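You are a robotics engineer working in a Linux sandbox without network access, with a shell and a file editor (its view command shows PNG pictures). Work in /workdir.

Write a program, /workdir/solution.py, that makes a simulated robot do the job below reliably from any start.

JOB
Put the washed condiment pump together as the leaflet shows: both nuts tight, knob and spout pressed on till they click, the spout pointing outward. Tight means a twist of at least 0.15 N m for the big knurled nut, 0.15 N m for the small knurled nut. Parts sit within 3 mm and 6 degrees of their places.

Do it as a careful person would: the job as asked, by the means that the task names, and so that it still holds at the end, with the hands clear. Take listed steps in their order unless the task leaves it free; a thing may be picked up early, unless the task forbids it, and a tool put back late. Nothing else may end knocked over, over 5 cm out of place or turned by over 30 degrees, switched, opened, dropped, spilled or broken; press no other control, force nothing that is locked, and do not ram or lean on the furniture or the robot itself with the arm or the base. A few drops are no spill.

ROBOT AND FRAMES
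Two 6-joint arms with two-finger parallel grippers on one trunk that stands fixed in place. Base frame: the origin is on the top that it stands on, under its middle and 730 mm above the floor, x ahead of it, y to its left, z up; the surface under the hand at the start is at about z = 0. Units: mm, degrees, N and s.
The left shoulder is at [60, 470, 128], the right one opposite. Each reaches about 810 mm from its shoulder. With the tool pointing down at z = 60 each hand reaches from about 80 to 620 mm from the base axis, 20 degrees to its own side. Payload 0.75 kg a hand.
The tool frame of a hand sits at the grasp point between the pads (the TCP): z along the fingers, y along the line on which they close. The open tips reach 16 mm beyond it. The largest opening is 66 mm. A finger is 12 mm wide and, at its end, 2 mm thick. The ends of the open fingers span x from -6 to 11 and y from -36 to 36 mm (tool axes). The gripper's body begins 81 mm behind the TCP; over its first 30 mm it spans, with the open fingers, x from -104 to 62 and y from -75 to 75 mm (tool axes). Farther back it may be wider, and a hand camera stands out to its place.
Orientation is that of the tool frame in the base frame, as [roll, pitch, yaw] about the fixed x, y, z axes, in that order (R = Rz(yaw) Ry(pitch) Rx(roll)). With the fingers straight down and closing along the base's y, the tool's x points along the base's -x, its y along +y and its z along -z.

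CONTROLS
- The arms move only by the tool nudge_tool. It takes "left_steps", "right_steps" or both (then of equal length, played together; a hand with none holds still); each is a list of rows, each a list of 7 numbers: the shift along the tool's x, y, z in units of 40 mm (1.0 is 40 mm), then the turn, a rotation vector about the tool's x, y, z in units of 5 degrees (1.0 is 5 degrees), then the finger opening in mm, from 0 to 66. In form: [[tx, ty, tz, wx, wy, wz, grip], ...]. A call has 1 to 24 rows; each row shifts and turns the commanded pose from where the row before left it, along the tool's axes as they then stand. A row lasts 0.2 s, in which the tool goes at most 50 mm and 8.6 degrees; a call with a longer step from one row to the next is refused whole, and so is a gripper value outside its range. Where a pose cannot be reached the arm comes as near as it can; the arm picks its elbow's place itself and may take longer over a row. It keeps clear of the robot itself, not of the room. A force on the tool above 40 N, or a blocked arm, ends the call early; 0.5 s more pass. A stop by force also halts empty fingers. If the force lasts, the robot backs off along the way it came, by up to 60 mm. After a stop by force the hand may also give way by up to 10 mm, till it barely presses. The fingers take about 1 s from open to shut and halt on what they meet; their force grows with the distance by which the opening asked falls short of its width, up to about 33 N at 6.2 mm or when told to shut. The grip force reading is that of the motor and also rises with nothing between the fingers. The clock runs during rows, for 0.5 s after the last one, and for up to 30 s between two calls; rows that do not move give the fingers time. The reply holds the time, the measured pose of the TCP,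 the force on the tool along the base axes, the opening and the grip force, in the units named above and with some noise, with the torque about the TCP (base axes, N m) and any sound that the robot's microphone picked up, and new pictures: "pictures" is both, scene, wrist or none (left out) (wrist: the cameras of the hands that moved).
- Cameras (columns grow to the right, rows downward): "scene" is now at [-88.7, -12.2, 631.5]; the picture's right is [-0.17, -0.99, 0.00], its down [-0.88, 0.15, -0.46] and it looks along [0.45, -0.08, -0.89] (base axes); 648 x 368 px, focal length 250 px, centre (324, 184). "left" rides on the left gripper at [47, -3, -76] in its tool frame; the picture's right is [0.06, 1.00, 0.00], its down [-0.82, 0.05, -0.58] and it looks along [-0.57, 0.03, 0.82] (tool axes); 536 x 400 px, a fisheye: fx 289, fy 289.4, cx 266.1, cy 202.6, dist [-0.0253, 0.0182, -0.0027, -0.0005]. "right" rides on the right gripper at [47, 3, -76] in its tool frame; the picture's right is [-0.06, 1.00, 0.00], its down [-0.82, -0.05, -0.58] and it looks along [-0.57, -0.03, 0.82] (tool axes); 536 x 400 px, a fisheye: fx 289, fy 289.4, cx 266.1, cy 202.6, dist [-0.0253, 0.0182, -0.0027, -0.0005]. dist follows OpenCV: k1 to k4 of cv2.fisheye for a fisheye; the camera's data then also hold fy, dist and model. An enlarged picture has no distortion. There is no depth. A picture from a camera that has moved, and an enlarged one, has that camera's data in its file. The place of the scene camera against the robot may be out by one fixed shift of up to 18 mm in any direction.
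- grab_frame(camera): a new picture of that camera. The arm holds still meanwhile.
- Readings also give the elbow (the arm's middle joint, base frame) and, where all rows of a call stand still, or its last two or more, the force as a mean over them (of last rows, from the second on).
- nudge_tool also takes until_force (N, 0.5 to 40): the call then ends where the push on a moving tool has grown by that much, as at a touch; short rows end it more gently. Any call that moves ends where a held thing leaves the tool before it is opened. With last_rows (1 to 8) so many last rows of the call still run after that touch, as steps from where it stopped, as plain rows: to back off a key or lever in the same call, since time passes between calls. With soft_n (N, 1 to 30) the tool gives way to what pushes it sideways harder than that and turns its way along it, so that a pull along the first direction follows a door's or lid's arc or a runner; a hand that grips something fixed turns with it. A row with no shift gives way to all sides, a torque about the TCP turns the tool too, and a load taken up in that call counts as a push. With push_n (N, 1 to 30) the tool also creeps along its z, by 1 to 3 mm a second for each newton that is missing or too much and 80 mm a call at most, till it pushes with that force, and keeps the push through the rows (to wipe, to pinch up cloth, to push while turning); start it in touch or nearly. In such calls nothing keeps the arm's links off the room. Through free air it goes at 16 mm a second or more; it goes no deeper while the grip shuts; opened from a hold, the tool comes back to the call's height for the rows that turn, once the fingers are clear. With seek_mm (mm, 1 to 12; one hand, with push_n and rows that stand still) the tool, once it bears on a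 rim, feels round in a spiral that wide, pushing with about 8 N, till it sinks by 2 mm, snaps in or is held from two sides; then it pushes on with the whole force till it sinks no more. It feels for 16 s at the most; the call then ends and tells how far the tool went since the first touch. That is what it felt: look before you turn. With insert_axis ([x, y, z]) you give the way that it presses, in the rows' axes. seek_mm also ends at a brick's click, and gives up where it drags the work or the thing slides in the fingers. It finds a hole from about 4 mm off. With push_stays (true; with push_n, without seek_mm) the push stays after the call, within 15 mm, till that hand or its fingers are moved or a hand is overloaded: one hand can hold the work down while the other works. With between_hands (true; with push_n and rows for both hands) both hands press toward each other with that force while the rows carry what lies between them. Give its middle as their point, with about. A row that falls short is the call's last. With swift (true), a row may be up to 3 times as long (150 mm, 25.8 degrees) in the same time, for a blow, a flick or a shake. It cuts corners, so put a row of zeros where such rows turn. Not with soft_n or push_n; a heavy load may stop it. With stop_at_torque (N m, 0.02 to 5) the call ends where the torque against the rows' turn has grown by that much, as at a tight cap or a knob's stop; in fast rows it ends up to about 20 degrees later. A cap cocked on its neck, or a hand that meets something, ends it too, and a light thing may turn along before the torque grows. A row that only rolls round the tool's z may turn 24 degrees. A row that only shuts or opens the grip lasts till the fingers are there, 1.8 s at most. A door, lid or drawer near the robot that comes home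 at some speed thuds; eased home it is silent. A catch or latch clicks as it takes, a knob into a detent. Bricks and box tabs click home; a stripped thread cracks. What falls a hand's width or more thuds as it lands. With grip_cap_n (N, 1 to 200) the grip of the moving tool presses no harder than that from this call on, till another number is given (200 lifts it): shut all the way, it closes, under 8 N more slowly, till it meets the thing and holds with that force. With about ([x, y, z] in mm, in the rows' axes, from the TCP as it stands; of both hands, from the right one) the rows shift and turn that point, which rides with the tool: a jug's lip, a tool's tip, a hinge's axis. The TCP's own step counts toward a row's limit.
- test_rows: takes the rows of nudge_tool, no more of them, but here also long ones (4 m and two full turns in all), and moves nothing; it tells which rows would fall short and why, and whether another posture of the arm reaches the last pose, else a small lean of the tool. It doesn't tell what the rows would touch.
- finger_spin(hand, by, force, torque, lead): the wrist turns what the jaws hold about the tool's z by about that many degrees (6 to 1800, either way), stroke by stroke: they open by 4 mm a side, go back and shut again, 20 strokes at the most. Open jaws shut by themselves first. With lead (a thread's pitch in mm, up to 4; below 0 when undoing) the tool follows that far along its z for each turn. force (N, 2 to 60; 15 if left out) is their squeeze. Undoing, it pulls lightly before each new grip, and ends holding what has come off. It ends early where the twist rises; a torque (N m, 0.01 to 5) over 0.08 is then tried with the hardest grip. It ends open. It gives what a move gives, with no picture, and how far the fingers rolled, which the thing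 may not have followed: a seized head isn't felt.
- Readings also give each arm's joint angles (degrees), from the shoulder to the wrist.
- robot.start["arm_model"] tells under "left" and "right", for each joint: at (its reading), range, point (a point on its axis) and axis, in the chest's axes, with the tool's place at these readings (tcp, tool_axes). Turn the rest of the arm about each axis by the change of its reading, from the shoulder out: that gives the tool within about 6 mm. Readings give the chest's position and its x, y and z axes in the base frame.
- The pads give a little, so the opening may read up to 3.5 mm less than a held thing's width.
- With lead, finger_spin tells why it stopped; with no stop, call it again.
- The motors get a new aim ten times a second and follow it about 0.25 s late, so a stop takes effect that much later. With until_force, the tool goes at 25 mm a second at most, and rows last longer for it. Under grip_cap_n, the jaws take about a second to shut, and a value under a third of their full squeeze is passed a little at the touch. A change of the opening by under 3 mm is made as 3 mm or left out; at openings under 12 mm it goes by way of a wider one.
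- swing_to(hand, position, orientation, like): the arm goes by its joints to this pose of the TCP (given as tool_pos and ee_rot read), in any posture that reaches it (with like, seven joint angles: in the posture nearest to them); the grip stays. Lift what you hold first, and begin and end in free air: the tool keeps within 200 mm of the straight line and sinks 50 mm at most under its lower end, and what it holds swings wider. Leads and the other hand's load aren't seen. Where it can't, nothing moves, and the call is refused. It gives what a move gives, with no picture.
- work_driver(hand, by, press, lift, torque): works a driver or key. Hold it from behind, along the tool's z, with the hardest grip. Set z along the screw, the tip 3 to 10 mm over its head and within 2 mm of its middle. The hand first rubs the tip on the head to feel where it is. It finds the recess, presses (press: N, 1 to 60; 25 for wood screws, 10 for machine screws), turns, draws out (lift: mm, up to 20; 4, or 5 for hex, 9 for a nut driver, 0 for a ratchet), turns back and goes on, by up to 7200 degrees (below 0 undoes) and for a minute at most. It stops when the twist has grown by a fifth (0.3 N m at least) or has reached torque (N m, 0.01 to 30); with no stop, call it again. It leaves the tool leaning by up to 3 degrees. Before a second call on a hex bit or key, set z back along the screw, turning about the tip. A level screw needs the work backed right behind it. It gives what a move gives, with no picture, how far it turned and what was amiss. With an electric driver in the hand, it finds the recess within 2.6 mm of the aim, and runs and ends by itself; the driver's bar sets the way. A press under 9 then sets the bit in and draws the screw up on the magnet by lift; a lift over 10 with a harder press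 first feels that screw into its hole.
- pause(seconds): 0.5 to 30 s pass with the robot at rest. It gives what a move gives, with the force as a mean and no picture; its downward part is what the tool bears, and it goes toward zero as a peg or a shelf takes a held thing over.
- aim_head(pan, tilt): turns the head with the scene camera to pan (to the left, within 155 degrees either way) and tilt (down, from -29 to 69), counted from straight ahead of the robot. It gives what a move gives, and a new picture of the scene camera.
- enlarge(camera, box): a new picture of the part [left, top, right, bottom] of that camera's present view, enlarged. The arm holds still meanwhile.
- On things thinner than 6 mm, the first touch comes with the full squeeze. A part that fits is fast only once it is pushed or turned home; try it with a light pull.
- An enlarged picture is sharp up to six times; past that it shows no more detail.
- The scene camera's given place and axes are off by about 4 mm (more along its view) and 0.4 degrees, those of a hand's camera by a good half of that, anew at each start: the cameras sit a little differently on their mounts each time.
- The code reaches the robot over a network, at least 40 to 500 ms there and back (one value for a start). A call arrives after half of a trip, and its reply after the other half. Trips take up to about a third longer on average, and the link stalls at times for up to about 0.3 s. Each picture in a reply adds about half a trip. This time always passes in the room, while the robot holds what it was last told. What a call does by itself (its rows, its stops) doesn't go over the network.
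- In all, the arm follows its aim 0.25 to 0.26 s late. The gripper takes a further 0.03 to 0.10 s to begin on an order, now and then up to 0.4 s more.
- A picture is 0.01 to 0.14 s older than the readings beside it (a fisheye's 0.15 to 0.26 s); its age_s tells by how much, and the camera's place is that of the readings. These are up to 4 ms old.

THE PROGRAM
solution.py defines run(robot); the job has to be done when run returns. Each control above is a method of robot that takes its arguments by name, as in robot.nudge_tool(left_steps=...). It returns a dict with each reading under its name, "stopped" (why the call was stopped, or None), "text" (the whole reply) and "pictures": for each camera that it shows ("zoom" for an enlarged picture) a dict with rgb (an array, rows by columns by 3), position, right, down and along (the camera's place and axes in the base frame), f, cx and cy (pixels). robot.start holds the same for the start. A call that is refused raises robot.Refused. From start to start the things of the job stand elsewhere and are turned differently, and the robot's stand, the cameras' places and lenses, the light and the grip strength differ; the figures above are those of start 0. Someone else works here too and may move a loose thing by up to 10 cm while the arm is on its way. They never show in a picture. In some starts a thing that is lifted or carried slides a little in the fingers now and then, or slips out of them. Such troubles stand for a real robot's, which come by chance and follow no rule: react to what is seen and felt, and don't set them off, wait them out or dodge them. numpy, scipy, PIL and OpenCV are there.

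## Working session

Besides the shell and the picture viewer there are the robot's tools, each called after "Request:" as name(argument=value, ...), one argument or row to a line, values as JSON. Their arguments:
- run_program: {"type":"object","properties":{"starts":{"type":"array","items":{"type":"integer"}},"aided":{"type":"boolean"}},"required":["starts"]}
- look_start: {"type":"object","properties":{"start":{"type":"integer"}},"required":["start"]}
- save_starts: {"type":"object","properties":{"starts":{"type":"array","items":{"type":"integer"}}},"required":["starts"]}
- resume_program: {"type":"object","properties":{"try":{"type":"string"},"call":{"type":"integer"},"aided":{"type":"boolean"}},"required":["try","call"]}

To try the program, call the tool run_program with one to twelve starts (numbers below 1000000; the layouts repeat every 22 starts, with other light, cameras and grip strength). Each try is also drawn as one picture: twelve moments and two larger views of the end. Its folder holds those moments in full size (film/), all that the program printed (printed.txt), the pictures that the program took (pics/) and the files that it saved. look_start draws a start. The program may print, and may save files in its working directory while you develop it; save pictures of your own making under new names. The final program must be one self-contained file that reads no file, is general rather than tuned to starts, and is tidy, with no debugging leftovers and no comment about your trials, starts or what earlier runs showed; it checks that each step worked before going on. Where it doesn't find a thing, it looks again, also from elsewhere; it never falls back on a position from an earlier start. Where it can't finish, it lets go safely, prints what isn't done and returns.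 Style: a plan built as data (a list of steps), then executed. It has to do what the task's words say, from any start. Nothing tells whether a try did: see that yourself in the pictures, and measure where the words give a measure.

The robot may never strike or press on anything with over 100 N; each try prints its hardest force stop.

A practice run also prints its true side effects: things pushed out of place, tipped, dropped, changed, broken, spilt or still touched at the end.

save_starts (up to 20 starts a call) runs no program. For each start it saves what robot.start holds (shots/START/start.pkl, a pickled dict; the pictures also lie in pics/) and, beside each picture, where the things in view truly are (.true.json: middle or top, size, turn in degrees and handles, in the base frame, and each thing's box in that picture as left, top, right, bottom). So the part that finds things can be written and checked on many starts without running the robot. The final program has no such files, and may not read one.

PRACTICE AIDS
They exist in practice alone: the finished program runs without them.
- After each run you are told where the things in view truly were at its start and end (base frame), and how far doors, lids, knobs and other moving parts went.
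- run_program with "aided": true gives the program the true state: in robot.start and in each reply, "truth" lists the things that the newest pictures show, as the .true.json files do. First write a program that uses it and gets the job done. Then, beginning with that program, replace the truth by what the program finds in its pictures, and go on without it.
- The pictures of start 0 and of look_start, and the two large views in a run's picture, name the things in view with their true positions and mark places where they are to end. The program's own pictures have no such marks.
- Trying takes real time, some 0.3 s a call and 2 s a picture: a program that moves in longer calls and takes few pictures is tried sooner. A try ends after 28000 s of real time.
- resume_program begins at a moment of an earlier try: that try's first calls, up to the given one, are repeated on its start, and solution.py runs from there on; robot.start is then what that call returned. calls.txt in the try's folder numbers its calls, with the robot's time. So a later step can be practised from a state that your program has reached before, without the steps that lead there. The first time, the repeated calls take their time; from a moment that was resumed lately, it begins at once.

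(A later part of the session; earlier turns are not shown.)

```bash
cd /workdir; cat src/45_parts.py src/65_grasps.py
```

```text
# ---------------------------------------------------------------------------
# The pump's parts and what stands round them. A part's origin is the middle of
# its foot as it sits in the pump; the spout and the riser point along x.
# ---------------------------------------------------------------------------

BARREL, RISER = vec(-33, 0, 0), vec(37, 0, 0)


def fillet(radius, height, size, top):
    """The profile of a rounded rim."""
    angles = np.radians((90, 60, 30, 0) if top else (0, 30, 60, 90))
    return [(radius - size + size * np.sin(a), height + (-size if top else size) * (1 - np.cos(a))) for a in angles]


def spout_shapes():
    path = [(13.5, 0, 28.3), (47, 0, 32.6), (52, 0, 30), (63.6, 0, 15.2)]
    cap = Lathe([(14.5, 0), *fillet(14.5, 36, 2.5, True)], rings=[(11.3, 0, -1)])
    return [cap] + [pipe(a, b, 5.4, rims=(False, b is path[-1])) for a, b in zip(path, path[1:])]


def rests(*ways):
    """Rotations in which a thing may lie: each way is (spin, pitch, yaws)."""
    return [turn(Z * yaw) @ turn(Y * pitch) @ turn(Z * spin) for spin, pitch, yaws in ways for yaw in yaws]


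def every(degrees, span=360):
    return range(0, span, degrees)


STANDING, INVERTED = (0, 0, [0]), (0, 180, [0])
Kind = namedtuple("Kind", "thing tone rests leaning steady")


def kind(name, shapes, tone, ways, leaning=(), steady=(STANDING,)):
    """ways: how the thing may lie on the flat; leaning: how on a board's edge; steady: how it may be set down."""
    return name, Kind(Thing(name, shapes), tone, rests(*ways), rests(*leaning), rests(*steady))


COLLAR = [drum(12, 0, 15, rings=[(6.3, 15, 1), (6.3, 0, -1)])], "yellow", [STANDING, (0, 90, every(30, 180))], \
    [(0, 26, every(45))]
LEAFLET = [Slab(np.array(oblong(300, 420)) - (150, 0), -3, 0)], "white", [(0, 119.5, range(-42, 43, 3))]
KINDS = dict([
    kind("body", [Slab(oblong(134.4, 74.5, 18), 0, 17.8),
                  drum(20.9, 17.8, 85, place=frame(BARREL)),
                  drum(18, 85, 107, rings=[(15.3, 107, 1)], place=frame(BARREL)),
                  drum(13.9, 17.8, 85, place=frame(RISER)),
                  drum(11, 85, 128, rings=[(7.6, 128, 1)], place=frame(RISER))], None, [(0, 0, every(10))]),
    kind("cover plate", [Slab(oblong(148, 58), 0, 8, holes=[(BARREL[0], 0, 18.9), (RISER[0], 0, 11.8)])],
         "black", [(0, 0, every(6))], steady=[(0, 0, every(45))]),
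    kind("inlet ball", [Ball(9.5)], "white", [STANDING]),
    kind("outlet ball", [Ball(7)], "red", [STANDING]),
    kind("first collar", *COLLAR),
    kind("second collar", *COLLAR),
    kind("knob", [Lathe(fillet(18.8, 12.2, 2.7, False) + fillet(18.8, 26, 2.7, True)),
                  drum(10.8, 0, 12.2, rings=[(6.1, 0, -1)], rims=(True, False))], "black",
         [STANDING, INVERTED, (0, 90, every(20)), (0, 58, every(30))], [(0, 22, every(60))],
         [STANDING, INVERTED, (0, 90, every(45))]),
    kind("big nut", [drum(23.5, 0, 21, rings=[(6.3, 21, 1), (18.4, 0, -1)])], None,
         [STANDING, INVERTED, (0, 90, every(30))], [(0, 13, every(60))], [STANDING, INVERTED, (0, 90, every(45))]),
    kind("small nut", [drum(16.5, 0, 14, rings=[(11.4, 14, 1), (11.4, 0, -1)])], None,
         [STANDING, (0, 90, every(30, 180))], [(0, 18, every(60))]),
    kind("plunger", [Lathe([(14, 0), (14.9, 1), (14.9, 16.3)], rings=[(14.9, 6, 0), (14.9, 9.6, 0)]),
                     Lathe([(5.9, 16.3), (5.9, 96.5), (4.9, 97.5)])], "white",
         [STANDING, (0, 96.3, every(10))], steady=[STANDING, (0, 96.3, every(45))]),
    kind("spout", spout_shapes(), None,
         [(0, 0, every(20)), (0, 178, every(12)), (82, 90, every(12)), (-82, 90, every(12))],
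         [(side * spin, pitch, every(12)) for side in (1, -1) for spin, pitch in ((86, 76), (86, 108), (97, 90))],
         [(82, 90, every(45)), (-82, 90, every(45)), (0, 178, every(45))]),
    kind("spring", [Coil(12.85, 1.1, np.interp(np.arange(199) / 22, (0.75, 8.25), (1.15, 56.85)), 22)], None,
         [(0, 0, every(45)), (0, 90, every(12)), (180, 90, every(12, 180))], steady=[STANDING, (0, 90, every(45))]),
    kind("peg board", [Slab(oblong(169, 219), 0, 8),
                       drum(10.3, 8, 32.5, place=frame((-40, 75.3, 0))),
                       drum(9.3, 8, 25, place=frame((-45, 0.3, 0))),
                       drum(20.1, 8, 19.7, rings=[(15.9, 19.7, 1)], place=frame((40, 5.4, 0))),
                       drum(11, 8, 10.5, rings=[(7, 10.5, 1)], place=frame((-45, -70, 0))),
                       drum(8.8, 8, 10, rings=[(5, 10, 1)], place=frame((40, -70, 0)))], "blue", [(0, 0, every(3))]),
    kind("drying board", [Slab(oblong(189, 229), 0, 8)]
         + [Slab(np.array(oblong(8, 68)) + (x, 74), 8, 20) for x in (-60, 60)], "blue", [(0, 0, every(3))]),
    kind("first leaflet", *LEAFLET),
    kind("second leaflet", *LEAFLET),
])
BOARDS, LEAFLETS = ("peg board", "drying board"), ("first leaflet", "second leaflet")
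PARTS = [name for name in KINDS if name not in BOARDS + LEAFLETS]

POLE = Thing("trunk", [pipe((0, 0, 30), (-150, 0, 560), 30)])
FOOT = Thing("trunk foot", [drum(50.3, 0, 32.6, rims=(False, True))], frame((1.8, 0.3, 0)))
ARM_PLATE = Thing("arm plate", [Slab([111.3 * heading(22.5 + 45 * k)[:2] for k in range(8)], 0, 6)])
ARM_TURRET = Thing("arm turret", [drum(72, 6, 80), block((-300, -85), (-70, 70), (0, 60))])
STAND = [FOOT] + [ARM_PLATE.at(frame((60, y, 0))) for y in (470, -470)]
ARM_BASE = Thing("arm base", [drum(105, 0, 6), drum(72, 6, 80)], STAND[2].T)
UPRIGHTS = [POLE] + [ARM_TURRET.at(plate.T) for plate in STAND[1:]]


# ---------------------------------------------------------------------------
# Choosing grasps and routes.
# ---------------------------------------------------------------------------

Grip = namedtuple("Grip", "width heights spins tilts lean place fee", defaults=[np.eye(4), 0.0])
Grip.__doc__ = """How a part is held: across this width, at one of these heights on its axis (the first
is best), turned by one of the spins round that axis and tilted about the jaws' line, best by lean.
A spare grip has an axis of its own, at a place in the part, and serves only to move it on the table."""
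ROUND, WIDE, ANY = tuple(range(0, 360, 15)), tuple(range(-60, 61, 10)), tuple(range(-180, 180, 10))
GRIPS = {
    "inlet ball": Grip(19, (10.5, 12), ROUND, WIDE, 10),
    "outlet ball": Grip(14, (9, 10), ROUND, WIDE, 10),
    "spring": Grip(28, (48, 42, 53), ROUND, WIDE, 15),
    "plunger": Grip(11.8, (72, 82, 62, 50, 38, 30), ROUND, WIDE, 15),
    "cover plate": Grip(58, (4, 8), (0, 180), WIDE, 0),
    "big nut": Grip(47, (11, 14, 7), ROUND, ANY, 15),
    "small nut": Grip(33, (9.5, 11.5), ROUND, WIDE, 15),
    "spout": Grip(29, (20, 14, 26, 9), ROUND + (82, 98, 262, 278), ANY, 15),
    "first collar": Grip(24, (10, 12), ROUND, WIDE, 15),
    "second collar": Grip(24, (10, 12), ROUND, WIDE, 15),
    "knob": Grip(37.6, (19, 22, 15), ROUND, ANY, 15),
}
SPARE_GRIPS = {"spout": [Grip(36, (0,), (0, 180), ANY, 0, frame(18 * Z, turn(X * 90)), 1.0),
                         Grip(10.8, (30, 38), ROUND, ANY, 90, frame(26.6 * Z, turn(Y * 82.7)), 3.0)]}
UNSYMMETRIC = ("cover plate", "spout")
REVERSIBLE = ("spring", "small nut", "first collar", "second collar", "cover plate")
BITE = 6.0
PINCH = PAD + (TIP - BITE) * Z
BACK_OFF = 55.0
RELAY, SEAT_FEE = 5.5, 0.5
Choice = namedtuple("Choice", "cost arm thing grasp width opening goal", defaults=[None] * 6)
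NO_CHOICE = Choice(np.inf)


def cheapest(choices):
    return min([NO_CHOICE, *choices], key=lambda choice: choice.cost)


def jaw_opening(width, gap):
    return int(min(width + 2 * gap, WIDEST))


@functools.lru_cache(maxsize=None)
def grasps(name):
    """The tool's poses in the part's frame, by height, tilt and spin; their costs; the heights' widths."""
    main, cloud = GRIPS[name], KINDS[name].thing.beads()
    rows = [(grip, *pair) for grip in [main, *SPARE_GRIPS.get(name, ())] for pair in enumerate(grip.heights)]
    costs = np.full((len(rows), len(main.tilts), len(main.spins)), np.inf)
    poses = np.tile(np.eye(4), (*costs.shape, 1, 1))
    for i, (grip, rank, height) in enumerate(rows):
        for (j, tilt), (k, spin) in itertools.product(enumerate(grip.tilts), enumerate(grip.spins)):
            T = poses[i, j, k] = grip.place @ frame(height * Z, pointing(spin, tilt)) @ frame(-PINCH)
            jutting = cloud[np.abs(apply(inverse(T), cloud)[:, 1]) > grip.width / 2 + 1]
            room = min(hand_room(T, jaw_opening(grip.width, gap), jutting) for gap in (0, 4, 8))
            costs[i, j, k] = grip.fee + 0.7 * rank + (min(abs(tilt - grip.lean), 70) / 25) ** 2 + cramp(room + 1)
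    return poses, costs, [grip.width for grip, _, _ in rows]


def cramp(room):
    """The cost of having so few mm to spare."""
    return np.where(room < 0, np.inf, np.clip(1 - room / 6, 0, 1) ** 2 * 3)


def strain(q):
    """The cost of postures: a stretched elbow, a straight wrist and a rolled forearm serve badly."""
    cost = (np.maximum(75 - q[..., 2], 0) / 15) ** 2 + (np.maximum(40 - q[..., 4], 0) / 12) ** 2 \
        + (q[..., 3] / 70) ** 2 + (np.maximum(np.abs(q[..., 5]) - 130, 0) / 30) ** 2
    return np.nan_to_num(cost, nan=np.inf, posinf=np.inf)


def backed(T, mm):
    return T @ frame(-mm * Z)


def rate(arm, thing, bench, gap, rise=25.0, beads=None, lenience=0.0):
    """What each grasp of a thing costs where it is. Without beads, only the floor is heeded."""
    poses, costs, widths = grasps(thing.name)
    poses, openings = thing.T @ poses, [jaw_opening(width, gap) for width in widths]
    lifted = frame(rise * Z) @ poses
    q = arm.postures(poses)
    costs = costs + np.maximum(strain(q), 0.5 * strain(arm.postures(lifted)))
    costs[~np.isfinite(strain(arm.postures(backed(poses, 30))))] = np.inf
    costs += cramp((np.min([arm.own_room(T) for T in (poses, lifted, backed(poses, 40))], axis=0) + 6) / 6 + lenience)
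    for i, viable in enumerate(np.isfinite(costs)):
        costs[i, viable] += cramp(2 * floor_room(poses[i, viable], openings[i], bench) + lenience)
    if beads is not None:
        tree = cKDTree(beads)
        near = beads[norm(beads - thing.middle, axis=1) < 330]
        stages = poses, lifted, backed(poses, BACK_OFF), backed(poses, BACK_OFF / 2)
        for index in zip(*np.nonzero(np.isfinite(costs))):
            room = forearm_room(arm, q[index], tree)
            for T in stages:
                if room + lenience >= 0:
                    room = min(room, hand_room(T[index], openings[index[0]], near))
            costs[index] += cramp(room + lenience)
    return costs


def best_pair(name, here, there):
    """The cheapest grasp that serves in two places: its cost, its index, and its spin's index there."""
    spins = np.broadcast_to(np.arange(here.shape[2]), here.shape)
    if name not in UNSYMMETRIC:
        there, spins = there.min(2, keepdims=True), np.broadcast_to(there.argmin(2)[..., None], here.shape)
    total = here + there - np.nan_to_num(grasps(name)[1], posinf=0)
    index = np.unravel_index(np.argmin(total), total.shape)
    return total[index], index, spins[index]


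def ends(thing):
    """The thing, and the same turned over where that makes no difference."""
    flip = about(thing.centre, turn(X * 180))
    return [thing] + [thing.at(thing.T @ flip)] * (thing.name in REVERSIBLE)


class Planner:
    """spent: the tool's poses in which the present part has been taken to no avail. lenience: by how
    many mm the room that the hand wants round it has been cut, for want of any other way."""

    def __init__(self, arms, bench):
        self.arms, self.bench = arms, bench
        self.start_afresh()

    def start_afresh(self):
        self.spent, self.lenience = [], 0.0

    def picks(self, arm, thing):
        """Ways to take a thing up: (thing, gap beside the fingers, costs of its grasps)."""
        beads, found = self.bench.beads(thing.name), []
        for end in ends(thing):
            poses = end.T @ grasps(thing.name)[0]
            way = np.minimum(np.nan_to_num(np.abs(arm.postures(poses) - arm.q)[..., 3:].sum(-1)) / 30, 1.5)
            again = sum(norm((poses - T)[..., :3, :] * (1, 1, 1, 0.01), axis=(-2, -1)) < 0.8 for T in self.spent)
            for gap, extra in ((8, 0), (4, 1.5), (2, 3))[:2 + bool(self.lenience)]:
                costs = rate(arm, end, self.bench, gap, 25, beads, self.lenience) + extra + way + 4 * again
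                found.append((end, gap, costs))
        return [pick for pick in found if np.isfinite(pick[2]).any()]

    @staticmethod
    def choose(arm, picks, goal, there, extra=0.0):
        choices = []
        for thing, gap, here in picks:
            cost, index, spin = best_pair(thing.name, here, there)
            poses, _, widths = grasps(thing.name)
            spun, width = goal.T @ poses[(*index[:2], spin)] @ inverse(poses[index]), widths[index[0]]
            choices.append(Choice(cost + extra, arm, thing, poses[index], width, jaw_opening(width, gap), spun))
        return cheapest(choices)

    def free_spots(self, name):
        """Places on the table with room all round, that both arms reach."""
        spots = np.array(list(itertools.product(range(120, 330, 30), range(-330, 100, 30), [0])), float)
        beads = np.concatenate([self.bench.beads(name)] + [self.bench.things[board].beads() for board in BOARDS
                                                           if board in self.bench.things])
        room = cKDTree(beads[beads[:, 2] < 140, :2]).query(spots[:, :2])[0]
        reach = norm((spots - self.arms[0].chain.shoulder)[:, :2], axis=1)
        merit = np.minimum(room, 110) - 0.25 * np.abs(reach - 430)
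        spots, merit, chosen = spots[room > 60], merit[room > 60], []
        for spot in spots[np.argsort(-merit)]:
            if all(norm(spot - other) > 70 for other in chosen):
                chosen.append(spot)
        return chosen[:4]

    def rests(self, thing):
        return [resting(thing, R, spot) for spot in self.free_spots(thing.name) for R in KINDS[thing.name].steady]

    def relay(self, name, picks, at_seat, beads):
        """The best way to set a part down elsewhere, from where it can go on to its seat."""
        main, rests = self.arms[0], self.rests(self.bench.things[name])
        tables = [rate(main, rest, self.bench, 6) + RELAY + angle_between(rest.axis, Z) / 60 for rest in rests]
        onward = [best_pair(name, table, at_seat)[0] for table in tables]
        by_way = np.min([at_seat + np.inf] + [table + cost for table, cost in zip(tables, onward)], axis=0)
        onward = [min(cost, best_pair(name, table, by_way)[0]) for table, cost in zip(tables, onward)]

        def transfer(arm, rest, cost, beads=None):
            if beads is not None and np.isfinite(cost):
                cost = max(cost, min(best_pair(name, rate(main, rest, self.bench, 6, beads=beads), there)[0] + RELAY
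                                     for there in (at_seat, by_way)))
            return self.choose(arm, picks[arm], rest, rate(arm, rest, self.bench, 6, beads=beads), cost)

        ways = [(arm, *pair) for arm in picks for pair in zip(rests, onward) if picks[arm] and np.isfinite(pair[1])]
        ways.sort(key=lambda way: transfer(*way).cost)
        return cheapest(transfer(*way, beads) for way in ways[:6])

    def carry(self, arm, goals, gap, rise=25.0, fee=0.0):
        """The best way to bring what an arm holds to one of some poses, each dearer than the last by a fee."""
        name, beads = arm.held.name, self.bench.beads()
        poses, costs, _ = grasps(name)
        apart = norm((poses - inverse(arm.held.T))[..., :3, :] * (1, 1, 1, 0.03), axis=(-2, -1)) + 9 * np.isinf(costs)
        picks = [(arm.load, gap, np.where(apart == apart.min(), costs, np.inf))]

        def to(k, beads=None):
            goal = arm.held.at(goals[k])
            return self.choose(arm, picks, goal, rate(arm, goal, self.bench, gap, rise, beads, 3.0), k * fee)

        return cheapest(to(k, beads) for k in sorted(range(len(goals)), key=lambda k: to(k).cost)[:4])

    def plan(self, name, seats, rise):
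        """How to take a part up so as to bring it to one of its seats, or first to a better place on
        the table. Returns the choice and whether its goal is a seat."""
        main, thing, beads = self.arms[0], self.bench.things[name], self.bench.beads(name)
        at_seat = np.min([rate(main, thing.at(seat), self.bench, 4, rise, beads, self.lenience) + k * SEAT_FEE
                          for k, seat in enumerate(seats)], axis=0)
        at_seat[len(GRIPS[name].heights):] = np.inf
        picks = {main: self.picks(main, thing)}
        choice = direct = self.choose(main, picks[main], thing.at(seats[0]), at_seat)
        if direct.cost > 2 * RELAY:
            picks.update({arm: self.picks(arm, thing) for arm in self.arms[1:]})
            choice = cheapest([direct, self.relay(name, picks, at_seat, beads)])
        return choice, choice is direct

    def easiest(self, arm, poses, spare, rise=0.0, fees=0.0):
        """Which of some poses the arm takes most easily, with so many mm to spare, and rises from."""
        beads, poses = self.bench.beads(), np.array(poses)
        q = arm.postures(poses)
        costs = np.maximum(strain(q), strain(arm.postures(frame(rise * Z) @ poses))) + fees
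        costs += np.nan_to_num(np.abs(q - arm.q).sum(-1)) / 100
        costs += cramp(np.array([hand_room(T, round(arm.grip), beads) for T in poses]) - spare)
        costs += cramp(arm.own_room(poses) / 4)
        if costs.min() == np.inf:
            raise Setback("the arm does not reach there")
        return np.argmin(costs)

    def route(self, arm, goal):
        """Joint angles along a way to a posture that keeps the hand and its load clear of everything."""
        beads = self.bench.beads()
        tree = cKDTree(beads)

        def room(q):
            T = arm.pose_at(q)
            rooms = [hand_room(T, round(arm.grip if arm.held is None else arm.width), beads),
                     floor_room(T, round(WIDEST), self.bench), forearm_room(arm, q, tree), arm.own_room(T) + 5]
            if arm.held is not None:
                load = arm.held.moved(T).beads()
                rooms += [tree.query(load)[0].min() - 4, (load[:, 2] - self.bench.floor(load)).min()]
            return min(rooms)

        def slack(q):
            """The room beyond what is wanted: 25 mm, but less near the ends if they are cramped."""
            return room(q) - min(25, *(spare - 1 + 0.2 * norm(arm.pose_at(q)[:3, 3] - end) for end, spare in needs))

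        begin, way, best = arm.q, None, -18
        needs = [(arm.pose_at(q)[:3, 3], room(q)) for q in (begin, goal)]
        for corners in detours(arm, begin, goal) if needs[1][1] > -7 else ():
            legs = list(zip(corners, corners[1:]))
            least = 0
            for q in (q for leg in legs for q in arm.sweep(*leg, 12.0)):
                least = min(least, slack(q))
                if least <= best:
                    break
            path = [q for leg in legs for q in arm.sweep(*leg)]
            if least > best and arm.may_follow(path):
                way, best = path, least
            if best == 0:
                break
        if way is None:
            raise Setback("there is no clear way for the arm")
        return way


def detours(arm, begin, goal):
    """Chains of postures from one to another, the shortest first: the hand may first go straight up,
    and the arm may rise, fold, and keep the hand's slant or not."""
    lifted = arm.postures(shifted(arm.pose_at(begin), 45 * Z))
    yield [begin, goal]
    for rise, fold, lift, keep in sorted(itertools.product((0, 5, 10, 16, 24, 34), (0, 12, 25), (0, 8), (0, 1)), key=sum):
        offset, first = vec(0, -rise - fold, fold, 0, keep * rise, 0), [begin, lifted] if lift else [begin]
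        corners = first + [first[-1] + offset, goal + offset] * bool(rise + fold) + [goal]
        if len(corners) > 2 and rise >= keep and arm.chain.room(np.array(corners)).min() >= 1:
            yield corners


def resting(thing, R, spot):
    """The thing in this rotation, lying on the level of a spot with its middle over it."""
    middle = R @ thing.centre
    return thing.at(frame(spot - (*middle[:2], (thing.cloud @ R.T)[:, 2].min()), R))
```

```bash
cd /workdir; cat src/80_hands.py
```

```text
# ---------------------------------------------------------------------------
# Handling parts.
# ---------------------------------------------------------------------------

Entry = namedtuple("Entry", "on mouth lead side tilts yaw", defaults=[0])
Entry.__doc__ = """A narrow place on a part's way in: its point lead has to meet the point mouth of
another part, and go over it (side 1) or into it (-1). The tilts are tried in turn; with none, the
place is wide enough to go straight through. The part is turned by yaw against the body."""
PARKING = vec(330, 480, 290)
LOOKOUTS = [vec(x, y, 0) for y in (-220, -10, -420, 170) for x in (420, 220)]


class Hands:
    def __init__(self, link, bench):
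        self.link, self.bench = link, bench
        self.arms = [Arm(link, "right"), Arm(link, "left")]
        self.main = self.arms[0]
        self.eyes = Eyes(link, bench)
        self.planner = Planner(self.arms, bench)
        self.calibrated = []

    @staticmethod
    def parking(arm):
        return frame(PARKING * (1, np.sign(arm.chain.shoulder[1]), 1), DOWN)

    def wake(self, arm):
        """Raises an arm from wherever it starts and swings it aside."""
        arm.grip = WIDEST
        arm.play([shifted(arm.aim, max(0, PARKING[2] - arm.aim[2, 3]) * Z)])
        arm.swing(self.parking(arm))

    def park(self, arm):
        if norm(difference(arm.tool, self.parking(arm))[:3]) > 60:
            self.move(arm, self.parking(arm))

    def move(self, arm, T):
        goal = arm.postures(T)
        if np.isnan(goal).any():
            raise Setback("the arm does not reach there")
        arm.anchor()
        arm.follow(self.planner.route(arm, goal))
        arm.anchor()

    def go(self, arm, T):
        """Takes an arm to a pose, with the other one out of its way."""
        self.park(self.arms[arm is self.main])
        if arm not in self.calibrated:
            self.calibrate(arm)
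        self.move(arm, T)

    def calibrate(self, arm):
        """Shows the bench to an arm's camera from several sides."""
        side, sure = np.sign(arm.chain.shoulder[1]), False
        tour = (((300, 190, 290), 0, 0), ((330, 130, 250), 80, 0), ((300, 40, 230), 150, 15), ((270, 250, 230), -60, 20))
        for spot, yaw, tilt in tour:
            self.move(arm, frame(vec(*spot) * (1, side, 1), pointing(yaw * -side, -tilt)))
            sure |= arm.calibrate(arm.view(), self.bench.others(), [arm.fingers], (0,) if sure else range(-6, 7, 3))
        if not sure:
            raise Setback(f"the {arm.side} hand's camera does not make out the bench")
        self.calibrated.append(arm)

    def look_at(self, arm, point, mm, slants=(0,), yaws=every(30)):
        """Takes a hand's camera to so far from a point, at one of these slants from the vertical."""
        if arm.held is None:
            arm.grip = WIDEST
        poses = []
        for yaw, slant, extra in itertools.product(yaws, slants, (0, -12)):
            eye = point + mm * turn(Z * yaw) @ turn(Y * -slant) @ Z
            T = frame(R=pointing(yaw, slant - extra - 20))
            poses.append(shifted(T, eye - apply(T @ arm.mount, 0 * Z)))
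        self.go(arm, poses[self.planner.easiest(arm, poses, 8)])

    def hunt(self, names):
        """Looks for lost things: where they last were, from the head, and all over the bench."""
        bench = self.bench
        last = [bench.things[name].middle * (1, 1, 0) for name in bench.lost(names) if name in bench.things]
        for sure, spot in itertools.product((0.5, 0.35), last + [None] + LOOKOUTS):
            if not bench.lost(names):
                return
            if spot is None:
                for arm in self.arms:
                    self.park(arm)
                self.eyes.review(self.eyes.overview()[1], [], bench.lost(names), sure)
                continue
            try:
                self.look_at(self.main, spot, 290, (10, 25, 40))
            except Setback:
                continue
            self.eyes.review(self.eyes.take_bearings(self.main), self.eyes.hiders(self.main), bench.lost(names), sure)
        if bench.lost(names):
            raise Impasse(f"the {bench.lost(names)[0]} is nowhere to be seen")

    def inspect(self, name):
        """Has the nearer hand take a close look at a loose part."""
        middle = self.bench.things[name].middle
        arm = min(self.arms, key=lambda arm: norm(arm.chain.shoulder - middle))
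        self.look_at(arm, middle, 180, (0, 15, 30))
        self.eyes.see(arm, name, 3.0, self.eyes.take_bearings(arm))

    def approach(self, choice):
        """Brings the hand before a part and looks for it there. Returns the pose in which to grasp
        it, or None if it does not lie as was thought."""
        arm, thing = choice.arm, choice.thing
        arm.grip = choice.opening
        self.planner.spent.append(thing.T @ choice.grasp)
        poses = [backed(thing.T @ choice.grasp, mm) for mm in (BACK_OFF, 40, 30)]
        self.go(arm, next((T for T in poses if np.isfinite(arm.postures(T)).all() and arm.own_room(T) > 0), poses[-1]))
        view = self.eyes.take_bearings(arm)
        self.eyes.review(view, [arm.fingers])
        found = min(ends(self.eyes.see(arm, thing.name, 2.0, view)), key=lambda end: angle_between(end.axis, thing.axis))
        self.bench.put(found)
        T = carried(thing, found) @ thing.T @ choice.grasp
        change = difference(T, thing.T @ choice.grasp)
        if norm(change[:3]) < 7 and norm(change[3:]) < 8:
            return T
        self.planner.spent.pop()
        return None

    def pick(self, choice, T):
        """Takes a part up, with the tool in this pose."""
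        arm, name = choice.arm, choice.thing.name
        arm.glide(backed(T, 14))
        self.eyes.take_bearings(arm)
        T = carried(self.bench.things[name], self.eyes.see(arm, name, 1.0)) @ T
        arm.glide(backed(T, 3), 5)
        arm.settle(T, mm=0.8, tries=3)
        arm.set_grip(0)
        if not -4 < arm.width - choice.width < 3:
            arm.set_grip(choice.opening)
            self.bench.doubted.add(name)
            raise Setback(f"the fingers did not close on the {name}")
        centring = frame(-Y * apply(inverse(arm.tool) @ T, PINCH)[1])
        arm.held = self.bench.things.pop(name).moved(centring @ inverse(arm.tool))
        arm.glide(shifted(arm.tool, 25 * Z))
        self.eyes.see_load(arm, fresh=True)

    @staticmethod
    def tool_for(arm, goal, lead=0 * Z, tool=None):
        """The tool's pose that brings the held part's point lead to a pose."""
        tool = arm.tool if tool is None else tool
        load = arm.held.moved(tool)
        R = goal[:3, :3] @ load.T[:3, :3].T if load.name in UNSYMMETRIC else turn_onto(load.axis, goal[:3, 2])
        return frame(goal[:3, 3] + R @ (tool[:3, 3] - apply(load.T, lead)), R @ tool[:3, :3])

    def let_go(self, arm, opening):
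        load, arm.held = arm.load, None
        self.bench.put(load)
        arm.set_grip(opening)
        arm.back_off(BACK_OFF)

    def put_down(self, choice, look=True):
        arm = choice.arm
        self.go(arm, shifted(self.tool_for(arm, choice.goal, tool=choice.goal @ choice.grasp), 25 * Z))
        self.eyes.take_bearings(arm)
        if look:
            self.eyes.see_load(arm)
        T = self.tool_for(arm, choice.goal)
        arm.glide(shifted(T, 4 * Z))
        arm.glide(shifted(T, -1 * Z), 2.5, learn=0)
        self.let_go(arm, choice.opening)

    def set_aside(self, arm):
        """Lays what an arm holds on a free spot of the table."""
        choice = self.planner.carry(arm, [shifted(rest.T, 3 * Z) for rest in self.planner.rests(arm.held)], 6)
        if choice is NO_CHOICE:
            raise Setback(f"there is no room to set the {arm.held.name} down")
        self.put_down(choice, look=False)

    def withdraw(self, arm):
        """Lifts a hand clear of what it was at, and finds out whether it has lost its load."""
        if arm.held is None and arm.width > 5:
            arm.set_grip(max(arm.grip, arm.width + 10 * (arm.grip == 0)))
        else:
            arm.rest()
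        if arm.held is not None and arm.width < 5:
            load, arm.held = arm.load, None
            self.bench.put(resting(load, KINDS[load.name].steady[0], load.middle * (1, 1, 0)))
            self.bench.doubted.add(load.name)
        own = np.concatenate([thing.beads() for thing in self.eyes.hiders(arm)])
        beads = self.bench.beads()
        near = beads[cKDTree(own[:, :2]).query(beads[:, :2])[0] < 20]
        rise = near[:, 2].max(initial=BOARD_TOP) + 15 - own[:, 2].min()
        if rise > 0 and arm.held is None:
            arm.back_off(min(rise, BACK_OFF))
        elif rise > 0:
            arm.glide(shifted(arm.tool, rise * Z), learn=0)

    def mouth(self, entry):
        """Where and how turned a part has to enter."""
        body = self.bench.things["body"].T
        return frame(apply(self.bench.things[entry.on].T, entry.mouth), body[:3, :3] @ turn(Z * entry.yaw))

    def offset(self, arm, entry):
        return apply(arm.load.T, entry.lead) - self.mouth(entry)[:3, 3]

    def look_in(self, arm, entry, lean=0.3):
        """Finds the pump and the held part in one picture."""
        view = self.eyes.see_pump(arm)
        if entry.on != "body":
            self.eyes.see_fitted(arm, view, entry.on, spread(0.1, 0.1, 0.1, lean, lean, 0.01))
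        self.eyes.see_load(arm, view)
        return view

    def over(self, arm, entry, height, aside=0.0, tilt=0.0):
        """The tool's pose with the held part over a mouth, and set off and dipped toward the camera."""
        mouth, near = self.mouth(entry), unit(arm.tool[:3, 0] * (1, 1, 0))
        goal = frame(mouth[:3, 3] + height * Z + aside * near, turn(np.cross(Z, near) * tilt) @ mouth[:3, :3])
        return self.tool_for(arm, goal, entry.lead)

    def enter(self, arm, entry):
        """Gets the held part past a narrow place. Tilted, its low edge passes the rim first, is drawn
        against it, and so leads the rest in."""
        swivel = 0.6 if arm.held.name == "cover plate" else 0.1
        if not entry.tilts:
            self.look_in(arm, entry)
            arm.glide(self.over(arm, entry, 3), 5)
            arm.settle(self.over(arm, entry, 0), apply(arm.held.T, entry.lead), 1.2, swivel)
            return
        side_on = unit(arm.camera_at(arm.q)[:3, 3] - apply(arm.load.T, entry.lead))[2] < SIDE_ON
        for attempt, tilt in zip(range(9), itertools.cycle(entry.tilts)):
            aside = min(1.3 + side_on + 0.3 * attempt, 3) * entry.side * bool(tilt)
            arm.glide(self.over(arm, entry, 9, aside, tilt), 6)
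            self.look_in(arm, entry)
            hover = self.over(arm, entry, 4, aside, tilt)
            arm.glide(hover, 2)
            arm.settle(hover, apply(arm.held.T, entry.lead), 0.7, swivel, 2)
            way = ((-1.5, aside, tilt), (-2.5, -0.8 * aside, tilt), (-4, -0.3 * aside, 0), (-5.5, 0, 0))
            arm.trace([self.over(arm, entry, *stage) for stage in way], 4 if tilt else 2)
            view = self.look_in(arm, entry)
            offset = self.offset(arm, entry)
            if offset[2] < -2.2 and norm(offset[:2]) < 2.5:
                return
            self.eyes.see_touching(arm, view, entry.lead, self.mouth(entry)[2, 3])
        raise Setback(f"the {arm.held.name} does not go in")
```

```bash
cd /workdir; cat src/90_job.py
```

```text
# ---------------------------------------------------------------------------
# The steps of the job.
# ---------------------------------------------------------------------------

Fitting = namedtuple("Fitting", "post release rest home entries yaws", defaults=[(0,)])
Fitting.__doc__ = """How a part goes in: on which post; at what heights of its foot it is let go, comes
to rest, and is home; past which narrow places; and how it may be turned then, the best way first."""
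INTO_BARREL = Entry("body", BARREL + 107 * Z, 0 * Z, -1, (0, 0, 5))
OVER_RISER = Entry("body", RISER + 128 * Z, 0 * Z, 1, (8,))
OVER_ROD = Entry("plunger", 97.5 * Z, 0 * Z, 1, (0, 0, 8))
OVER_BARREL = INTO_BARREL._replace(side=1, tilts=(0, 5))
FITTINGS = {
    "inlet ball": Fitting(BARREL, 106, 18, 18, [INTO_BARREL._replace(tilts=())]),
    "spring": Fitting(BARREL, 68, 18, 18, [INTO_BARREL]),
    "plunger": Fitting(BARREL, 79, 76.2, 76.2, [INTO_BARREL]),
    "cover plate": Fitting(0 * Z, 87, 85, 85, [OVER_ROD._replace(lead=BARREL, tilts=()),
                                               OVER_RISER._replace(lead=RISER, tilts=(0, 0, 4)),
                                               OVER_BARREL._replace(lead=BARREL, tilts=(0, 0, 4))]),
    "small nut": Fitting(RISER, 101, 99, 93, [OVER_RISER]),
    "big nut": Fitting(BARREL, 100, 99, 93, [OVER_ROD._replace(lead=17 * Z), OVER_BARREL]),
    "outlet ball": Fitting(RISER, 128.5, 117, 117, [OVER_RISER._replace(tilts=())]),
    "spout": Fitting(RISER, 118, 116, 114.5, [OVER_RISER], (0, 40, -40, 80, -80, 120, -120)),
    "first collar": Fitting(BARREL, 116, 114, 114, [OVER_ROD]),
    "second collar": Fitting(BARREL, 131, 129, 129, [OVER_ROD]),
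    "knob": Fitting(BARREL, 165, 164.5, 163.5, [OVER_ROD]),
}
SUNKEN = ("inlet ball", "spring", "outlet ball")
PITCH = 2.0
TIGHT = 0.3


def stance(yaw, tilt=0.0, point=0 * Z):
    """The pose of a tool that has a point between its finger tips at the origin."""
    return frame(R=pointing(yaw, tilt)) @ frame(-point - TIP * Z)


class Job:
    def __init__(self, robot):
        self.link, self.bench = Link(robot), Bench()
        self.hands = Hands(self.link, self.bench)
        self.arm, self.eyes, self.planner = self.hands.main, self.hands.eyes, self.hands.planner
        self.snaps_before = 0

    def place(self, name, height, yaw=0.0):
        return self.bench.in_pump(FITTINGS[name].post + height * Z) @ frame(R=turn(Z * yaw))

    def seats(self, name):
        """The poses in which a part may be let go."""
        return [self.place(name, FITTINGS[name].release, yaw) for yaw in FITTINGS[name].yaws]

    def yaw_of(self, name, T):
        """Which of the ways that a part may be turned comes nearest to a pose."""
        yaw = bearing(T[:3, 0]) - bearing(self.bench.things["body"].T[:3, 0])
        return min(FITTINGS[name].yaws, key=lambda allowed: abs(wrap(allowed - yaw)))

    def assume(self, name, height, yaw=0.0):
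        self.bench.put(KINDS[name].thing.at(self.place(name, height, yaw)))

    def misfit(self, name, height):
        """How far a part lies from its place at this height: a shift and a turn, in the body's axes."""
        thing, place = self.bench.things[name], self.place(name, height)
        return difference(inverse(place) @ carried(thing.at(place), thing) @ place, np.eye(4))

    def find(self, _):
        """Finds the pump's parts, and all that stands near them."""
        for arm in self.hands.arms:
            self.hands.wake(arm)
        self.eyes.survey()
        self.hands.hunt(PARTS)

    def fetch(self, name, rise):
        """Gets a part into the main hand, if need be by way of the table or the other hand."""
        hands = self.hands
        for _ in range(8):
            hands.hunt(["body", name])
            choice, direct = self.planner.plan(name, self.seats(name), rise)
            if choice is NO_CHOICE:
                self.planner.lenience = min(self.planner.lenience + 1, 4)
                hands.inspect(name)
                raise Setback(f"there is little room to take hold of the {name}")
            T = hands.approach(choice)
            if T is not None:
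                hands.pick(choice, T)
                if direct:
                    return
                hands.put_down(choice)
        raise Setback(f"the {name} cannot be got hold of")

    def put_in(self, name):
        """Brings a part to its post, lets it go there, and sees that it has come to rest."""
        hands, arm, fitting = self.hands, self.arm, FITTINGS[name]
        if name not in self.bench.fitted:
            self.snaps_before = self.link.snaps
            first = fitting.entries[0]
            rise = hands.mouth(first)[2, 3] + 20 - fitting.release
            if arm.held is None:
                self.fetch(name, rise)
            hands.hunt(["body"])
            choice = self.planner.carry(arm, self.seats(name), 4, rise, SEAT_FEE)
            if choice is NO_CHOICE:
                raise Setback(f"the {name} cannot be put in as it is held")
            T = hands.tool_for(arm, choice.goal, tool=choice.goal @ choice.grasp)
            beyond = -unit(T[:3, 0] * (1, 1, 0)) * (GRIPS[name].width / 2 + 5) * (name != "cover plate")
            hands.go(arm, shifted(T, rise * Z + beyond))
            self.eyes.take_bearings(arm)
            hands.look_in(arm, first, 1.5)
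            if first.lead[2] or not first.tilts:
                arm.glide(hands.over(arm, first, first.lead[2] + 10))
            yaw = self.yaw_of(name, choice.goal)
            for entry in fitting.entries:
                hands.enter(arm, entry._replace(yaw=yaw))
            arm.glide(hands.tool_for(arm, self.place(name, fitting.release, yaw)), 5, learn=0)
            self.bench.fitted.append(name)
            hands.let_go(arm, choice.opening)
        if not self.is_in(name, fitting.rest):
            self.bench.fitted.remove(name)
            self.bench.doubted.add(name)
            raise Setback(f"the {name} has not come to rest in its place")

    def is_in(self, name, height):
        """Looks, from up to three sides, whether a part stands in the pump at this height."""
        if name in SUNKEN:
            return self.is_down_the_bore(name, height)
        front, yaw = bearing(-self.arm.tool[:3, 0]), self.yaw_of(name, self.bench.things[name].T)
        for side in (0, 120, 240):
            self.assume(name, height, yaw)
            if side:
                self.hands.look_at(self.arm, self.bench.things[name].middle, 165, (35,), front + side + vec(0, -30, 30))
            view = self.eyes.see_pump(self.arm, 1.5)
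            shows = self.eyes.see_fitted(self.arm, view, name, spread(0.3, 0.3, 2, 0.7, 0.7, 2 * (name in UNSYMMETRIC) + 0.01))
            misfit = self.misfit(name, height)
            if shows and norm(misfit[:3]) < 3 and norm(misfit[3:5]) < 5:
                self.assume(name, height, misfit[5])
                return True
        return False

    def is_down_the_bore(self, name, height):
        """The same for a part that shows from above alone. The spring is too dark there: it must have
        sunk out of sight, and the plunger's height then tells that it is underneath."""
        self.assume(name, height)
        if name == "spring":
            view = self.eyes.see_pump(self.arm, 1.5)
            stuck = self.bench.things[name].at(self.place(name, FITTINGS[name].release))
            return self.eyes.shows_in_barrel(view, stuck, 0.7) < PLAIN
        for yaws in (every(30), every(30, 180), range(180, 360, 30)):
            self.hands.look_at(self.arm, self.place(name, 128)[:3, 3], 125, yaws=yaws)
            view, ball = self.eyes.see_pump(self.arm, 1.5), self.bench.things[name]
            if is_red(view, ball) if KINDS[name].tone == "red" else self.eyes.shows_in_barrel(view, ball, 2.5) > SURE:
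                return True
        return False

    def on(self, name, height, T):
        """A stance of the tool, taken on a fitted part's axis at a height."""
        return shifted(T, apply(self.bench.things[name].T, height * Z))

    def come_down(self, name, height, opening, stances):
        """Takes the tool down to a fitted part in the easiest of some stances, and returns that."""
        arm, rise = self.arm, KINDS[name].thing.cloud[:, 2].max() + 15 - height
        arm.grip = opening
        fees = [angle_between(T[:3, 2], -Z) / 4 for T in stances]
        T = stances[self.planner.easiest(arm, [self.on(name, height, T) for T in stances], -6, max(rise, 35), fees)]
        self.hands.go(arm, self.on(name, height + rise, T))
        self.eyes.take_bearings(arm)
        self.eyes.see_pump(arm)
        arm.glide(self.on(name, height + 3, T))
        arm.settle(self.on(name, height, T), inverse(T)[:3, 3], 1.0, tries=3)
        return T

    def screw(self, name):
        """Turns a nut down, stroke by stroke, till it is tight. A push keeps the pump from turning along."""
        arm, fitting, opening = self.arm, FITTINGS[name], jaw_opening(GRIPS[name].width, 5)
        tips = GRIPS[name].heights[0] - BITE + 1
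        self.come_down(name, tips, opening, [stance(yaw) for yaw in every(30)])
        for _ in range(9):
            arm.roll(-140 - arm.q[5])
            self.eyes.see_pump(arm, 1.5)
            arm.settle(self.on(name, tips, stance(bearing(-arm.tool[:3, 0]))), 0 * Z, 0.8, tries=3)
            arm.set_grip(0)
            if abs(arm.width - GRIPS[name].width) > 4:
                raise Setback(f"the fingers did not close on the {name}")
            left = self.misfit(name, fitting.home)[2]
            arm.bear_down(arm.q, 8)
            stopped = arm.roll(280, 23 if left > PITCH else 6, stop_at_torque=0.12)
            tight = stopped and self.tighten()
            self.assume(name, fitting.home + max(left - PITCH * (arm.q[5] + 140) / 360, 0))
            arm.rest()
            arm.set_grip(opening)
            if tight:
                arm.glide(shifted(arm.tool, 30 * Z))
                if not self.is_in(name, fitting.home):
                    raise Setback(f"the {name} is stuck above its seat")
                return
        raise Setback(f"the {name} does not get tight")

    def tighten(self):
        """Twists the gripped nut a little further, with a harder push. Tells whether it resists."""
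        arm = self.arm
        arm.bear_down(arm.q, 20)
        for _ in range(8):
            arm.roll(2)
            if arm.reading("moment")[2] > TIGHT:
                return True
        return False

    def point_outward(self, name):
        """Turns the spout till it points away from the barrel."""
        arm, rest, opening = self.arm, FITTINGS[name].rest, jaw_opening(GRIPS[name].width, 6)
        for near_enough in (1.5, 1.5, 1.5, 2, 2.5, 3):
            T = self.bench.things[name].T
            yaws = bearing(T[:3, 0]) + vec(0, 180)
            self.hands.look_at(arm, apply(T, (20, 0, 30)), 150, (10,), np.add.outer(yaws, (0, -20, 20)).ravel())
            if not self.eyes.see_fitted(arm, self.eyes.see_pump(arm), name, spread(0.2, 0.2, 0.5, 0.3, 0.3, 2)):
                raise Setback(f"the {name} does not show")
            astray = self.misfit(name, rest)[5]
            self.assume(name, rest, astray)
            if abs(astray) < near_enough:
                return
            stances = [stance(bearing(self.bench.things[name].T[:3, 0]) + yaw) for yaw in (0, 180)]
            rolls = arm.postures(np.array([self.on(name, 18, T) for T in stances]))[:, 5] + astray
            self.come_down(name, 18, opening, [T for T, roll in zip(stances, rolls) if not abs(roll) > 160])
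            arm.set_grip(0)
            arm.roll(astray, max(1.5, abs(astray) / 20))
            arm.set_grip(opening)
            self.assume(name, rest)
            arm.glide(shifted(arm.tool, 35 * Z))
        raise Setback(f"the {name} does not stay pointing outward")

    def press(self, name):
        """Presses on a part with the shut fingers, harder and harder, till it clicks."""
        arm, fitting = self.arm, FITTINGS[name]
        top = apply(KINDS[name].thing.T, KINDS[name].thing.shapes[0].high * Z)[2]
        if self.link.snaps == self.snaps_before:
            stances = [stance(yaw, tilt, EDGE if tilt else PAD) for yaw in every(30) for tilt in (0, 15, 30)]
            q = arm.postures(self.on(name, top, self.come_down(name, top + 3, 0, stances)))
            for newtons in range(6, 37, 3):
                arm.bear_down(q, newtons)
                if self.link.snaps > self.snaps_before or arm.reading("ft_force")[2] > 33:
                    break
            arm.bear_down(q, 3)
            arm.glide(shifted(arm.tool, 35 * Z), learn=0)
            arm.set_grip(WIDEST)
        if self.link.snaps == self.snaps_before:
            raise Setback(f"the {name} has not clicked")
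        if not self.is_in(name, fitting.home) or abs(self.misfit(name, fitting.home)[5]) > 6:
            raise Setback(f"the {name} does not sit as it should")

    def stand_clear(self, _):
        for arm in self.hands.arms:
            self.hands.park(arm)

    def recover(self, keep):
        """Gets the hands clear after a setback. The main hand may keep its load for another try."""
        for arm in self.hands.calibrated:
            self.hands.withdraw(arm)
            if arm.held is not None and not (keep and arm is self.arm):
                self.hands.hunt(["body"])
                self.hands.set_aside(arm)

    def carry_out(self, step):
        self.planner.start_afresh()
        for attempt in range(TRIES):
            try:
                if attempt:
                    self.recover(keep=attempt % 2)
                return step.action(self, step.part)
            except Setback as setback:
                print(f"{step.words}: {setback}")
        raise Impasse(f"{TRIES} tries have failed")

    def give_up(self):
        """Lets go of everything as safely as can be, and takes the hands away."""
        for ending in (lambda: self.recover(keep=False),) * 2 + (lambda: self.stand_clear(None),):
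            with contextlib.suppress(Setback, Impasse):
                ending()


# ---------------------------------------------------------------------------
# The plan, in the leaflet's order.
# ---------------------------------------------------------------------------

TRIES = 10
Step = namedtuple("Step", "words action part")
PLAN = [
    Step("find the parts", Job.find, None),
    Step("put the inlet ball into the barrel", Job.put_in, "inlet ball"),
    Step("put the spring into the barrel", Job.put_in, "spring"),
    Step("put the plunger into the barrel", Job.put_in, "plunger"),
    Step("lay the cover plate on", Job.put_in, "cover plate"),
    Step("put the small nut on the riser", Job.put_in, "small nut"),
    Step("tighten the small nut", Job.screw, "small nut"),
    Step("put the big nut on the barrel", Job.put_in, "big nut"),
    Step("tighten the big nut", Job.screw, "big nut"),
    Step("put the outlet ball into the riser", Job.put_in, "outlet ball"),
    Step("put the spout on the riser", Job.put_in, "spout"),
    Step("point the spout outward", Job.point_outward, "spout"),
    Step("press the spout on", Job.press, "spout"),
    Step("put the first collar on the rod", Job.put_in, "first collar"),
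    Step("put the second collar on the rod", Job.put_in, "second collar"),
    Step("put the knob on the rod", Job.put_in, "knob"),
    Step("press the knob on", Job.press, "knob"),
    Step("take the hands away", Job.stand_clear, None),
]


def run(robot):
    job = Job(robot)
    for number, step in enumerate(PLAN):
        try:
            job.carry_out(step)
        except Impasse as impasse:
            job.give_up()
            print(f"Gave up: {impasse}. Not done:", "; ".join(step.words for step in PLAN[number:]))
            return
    print("The pump is put together.")
```

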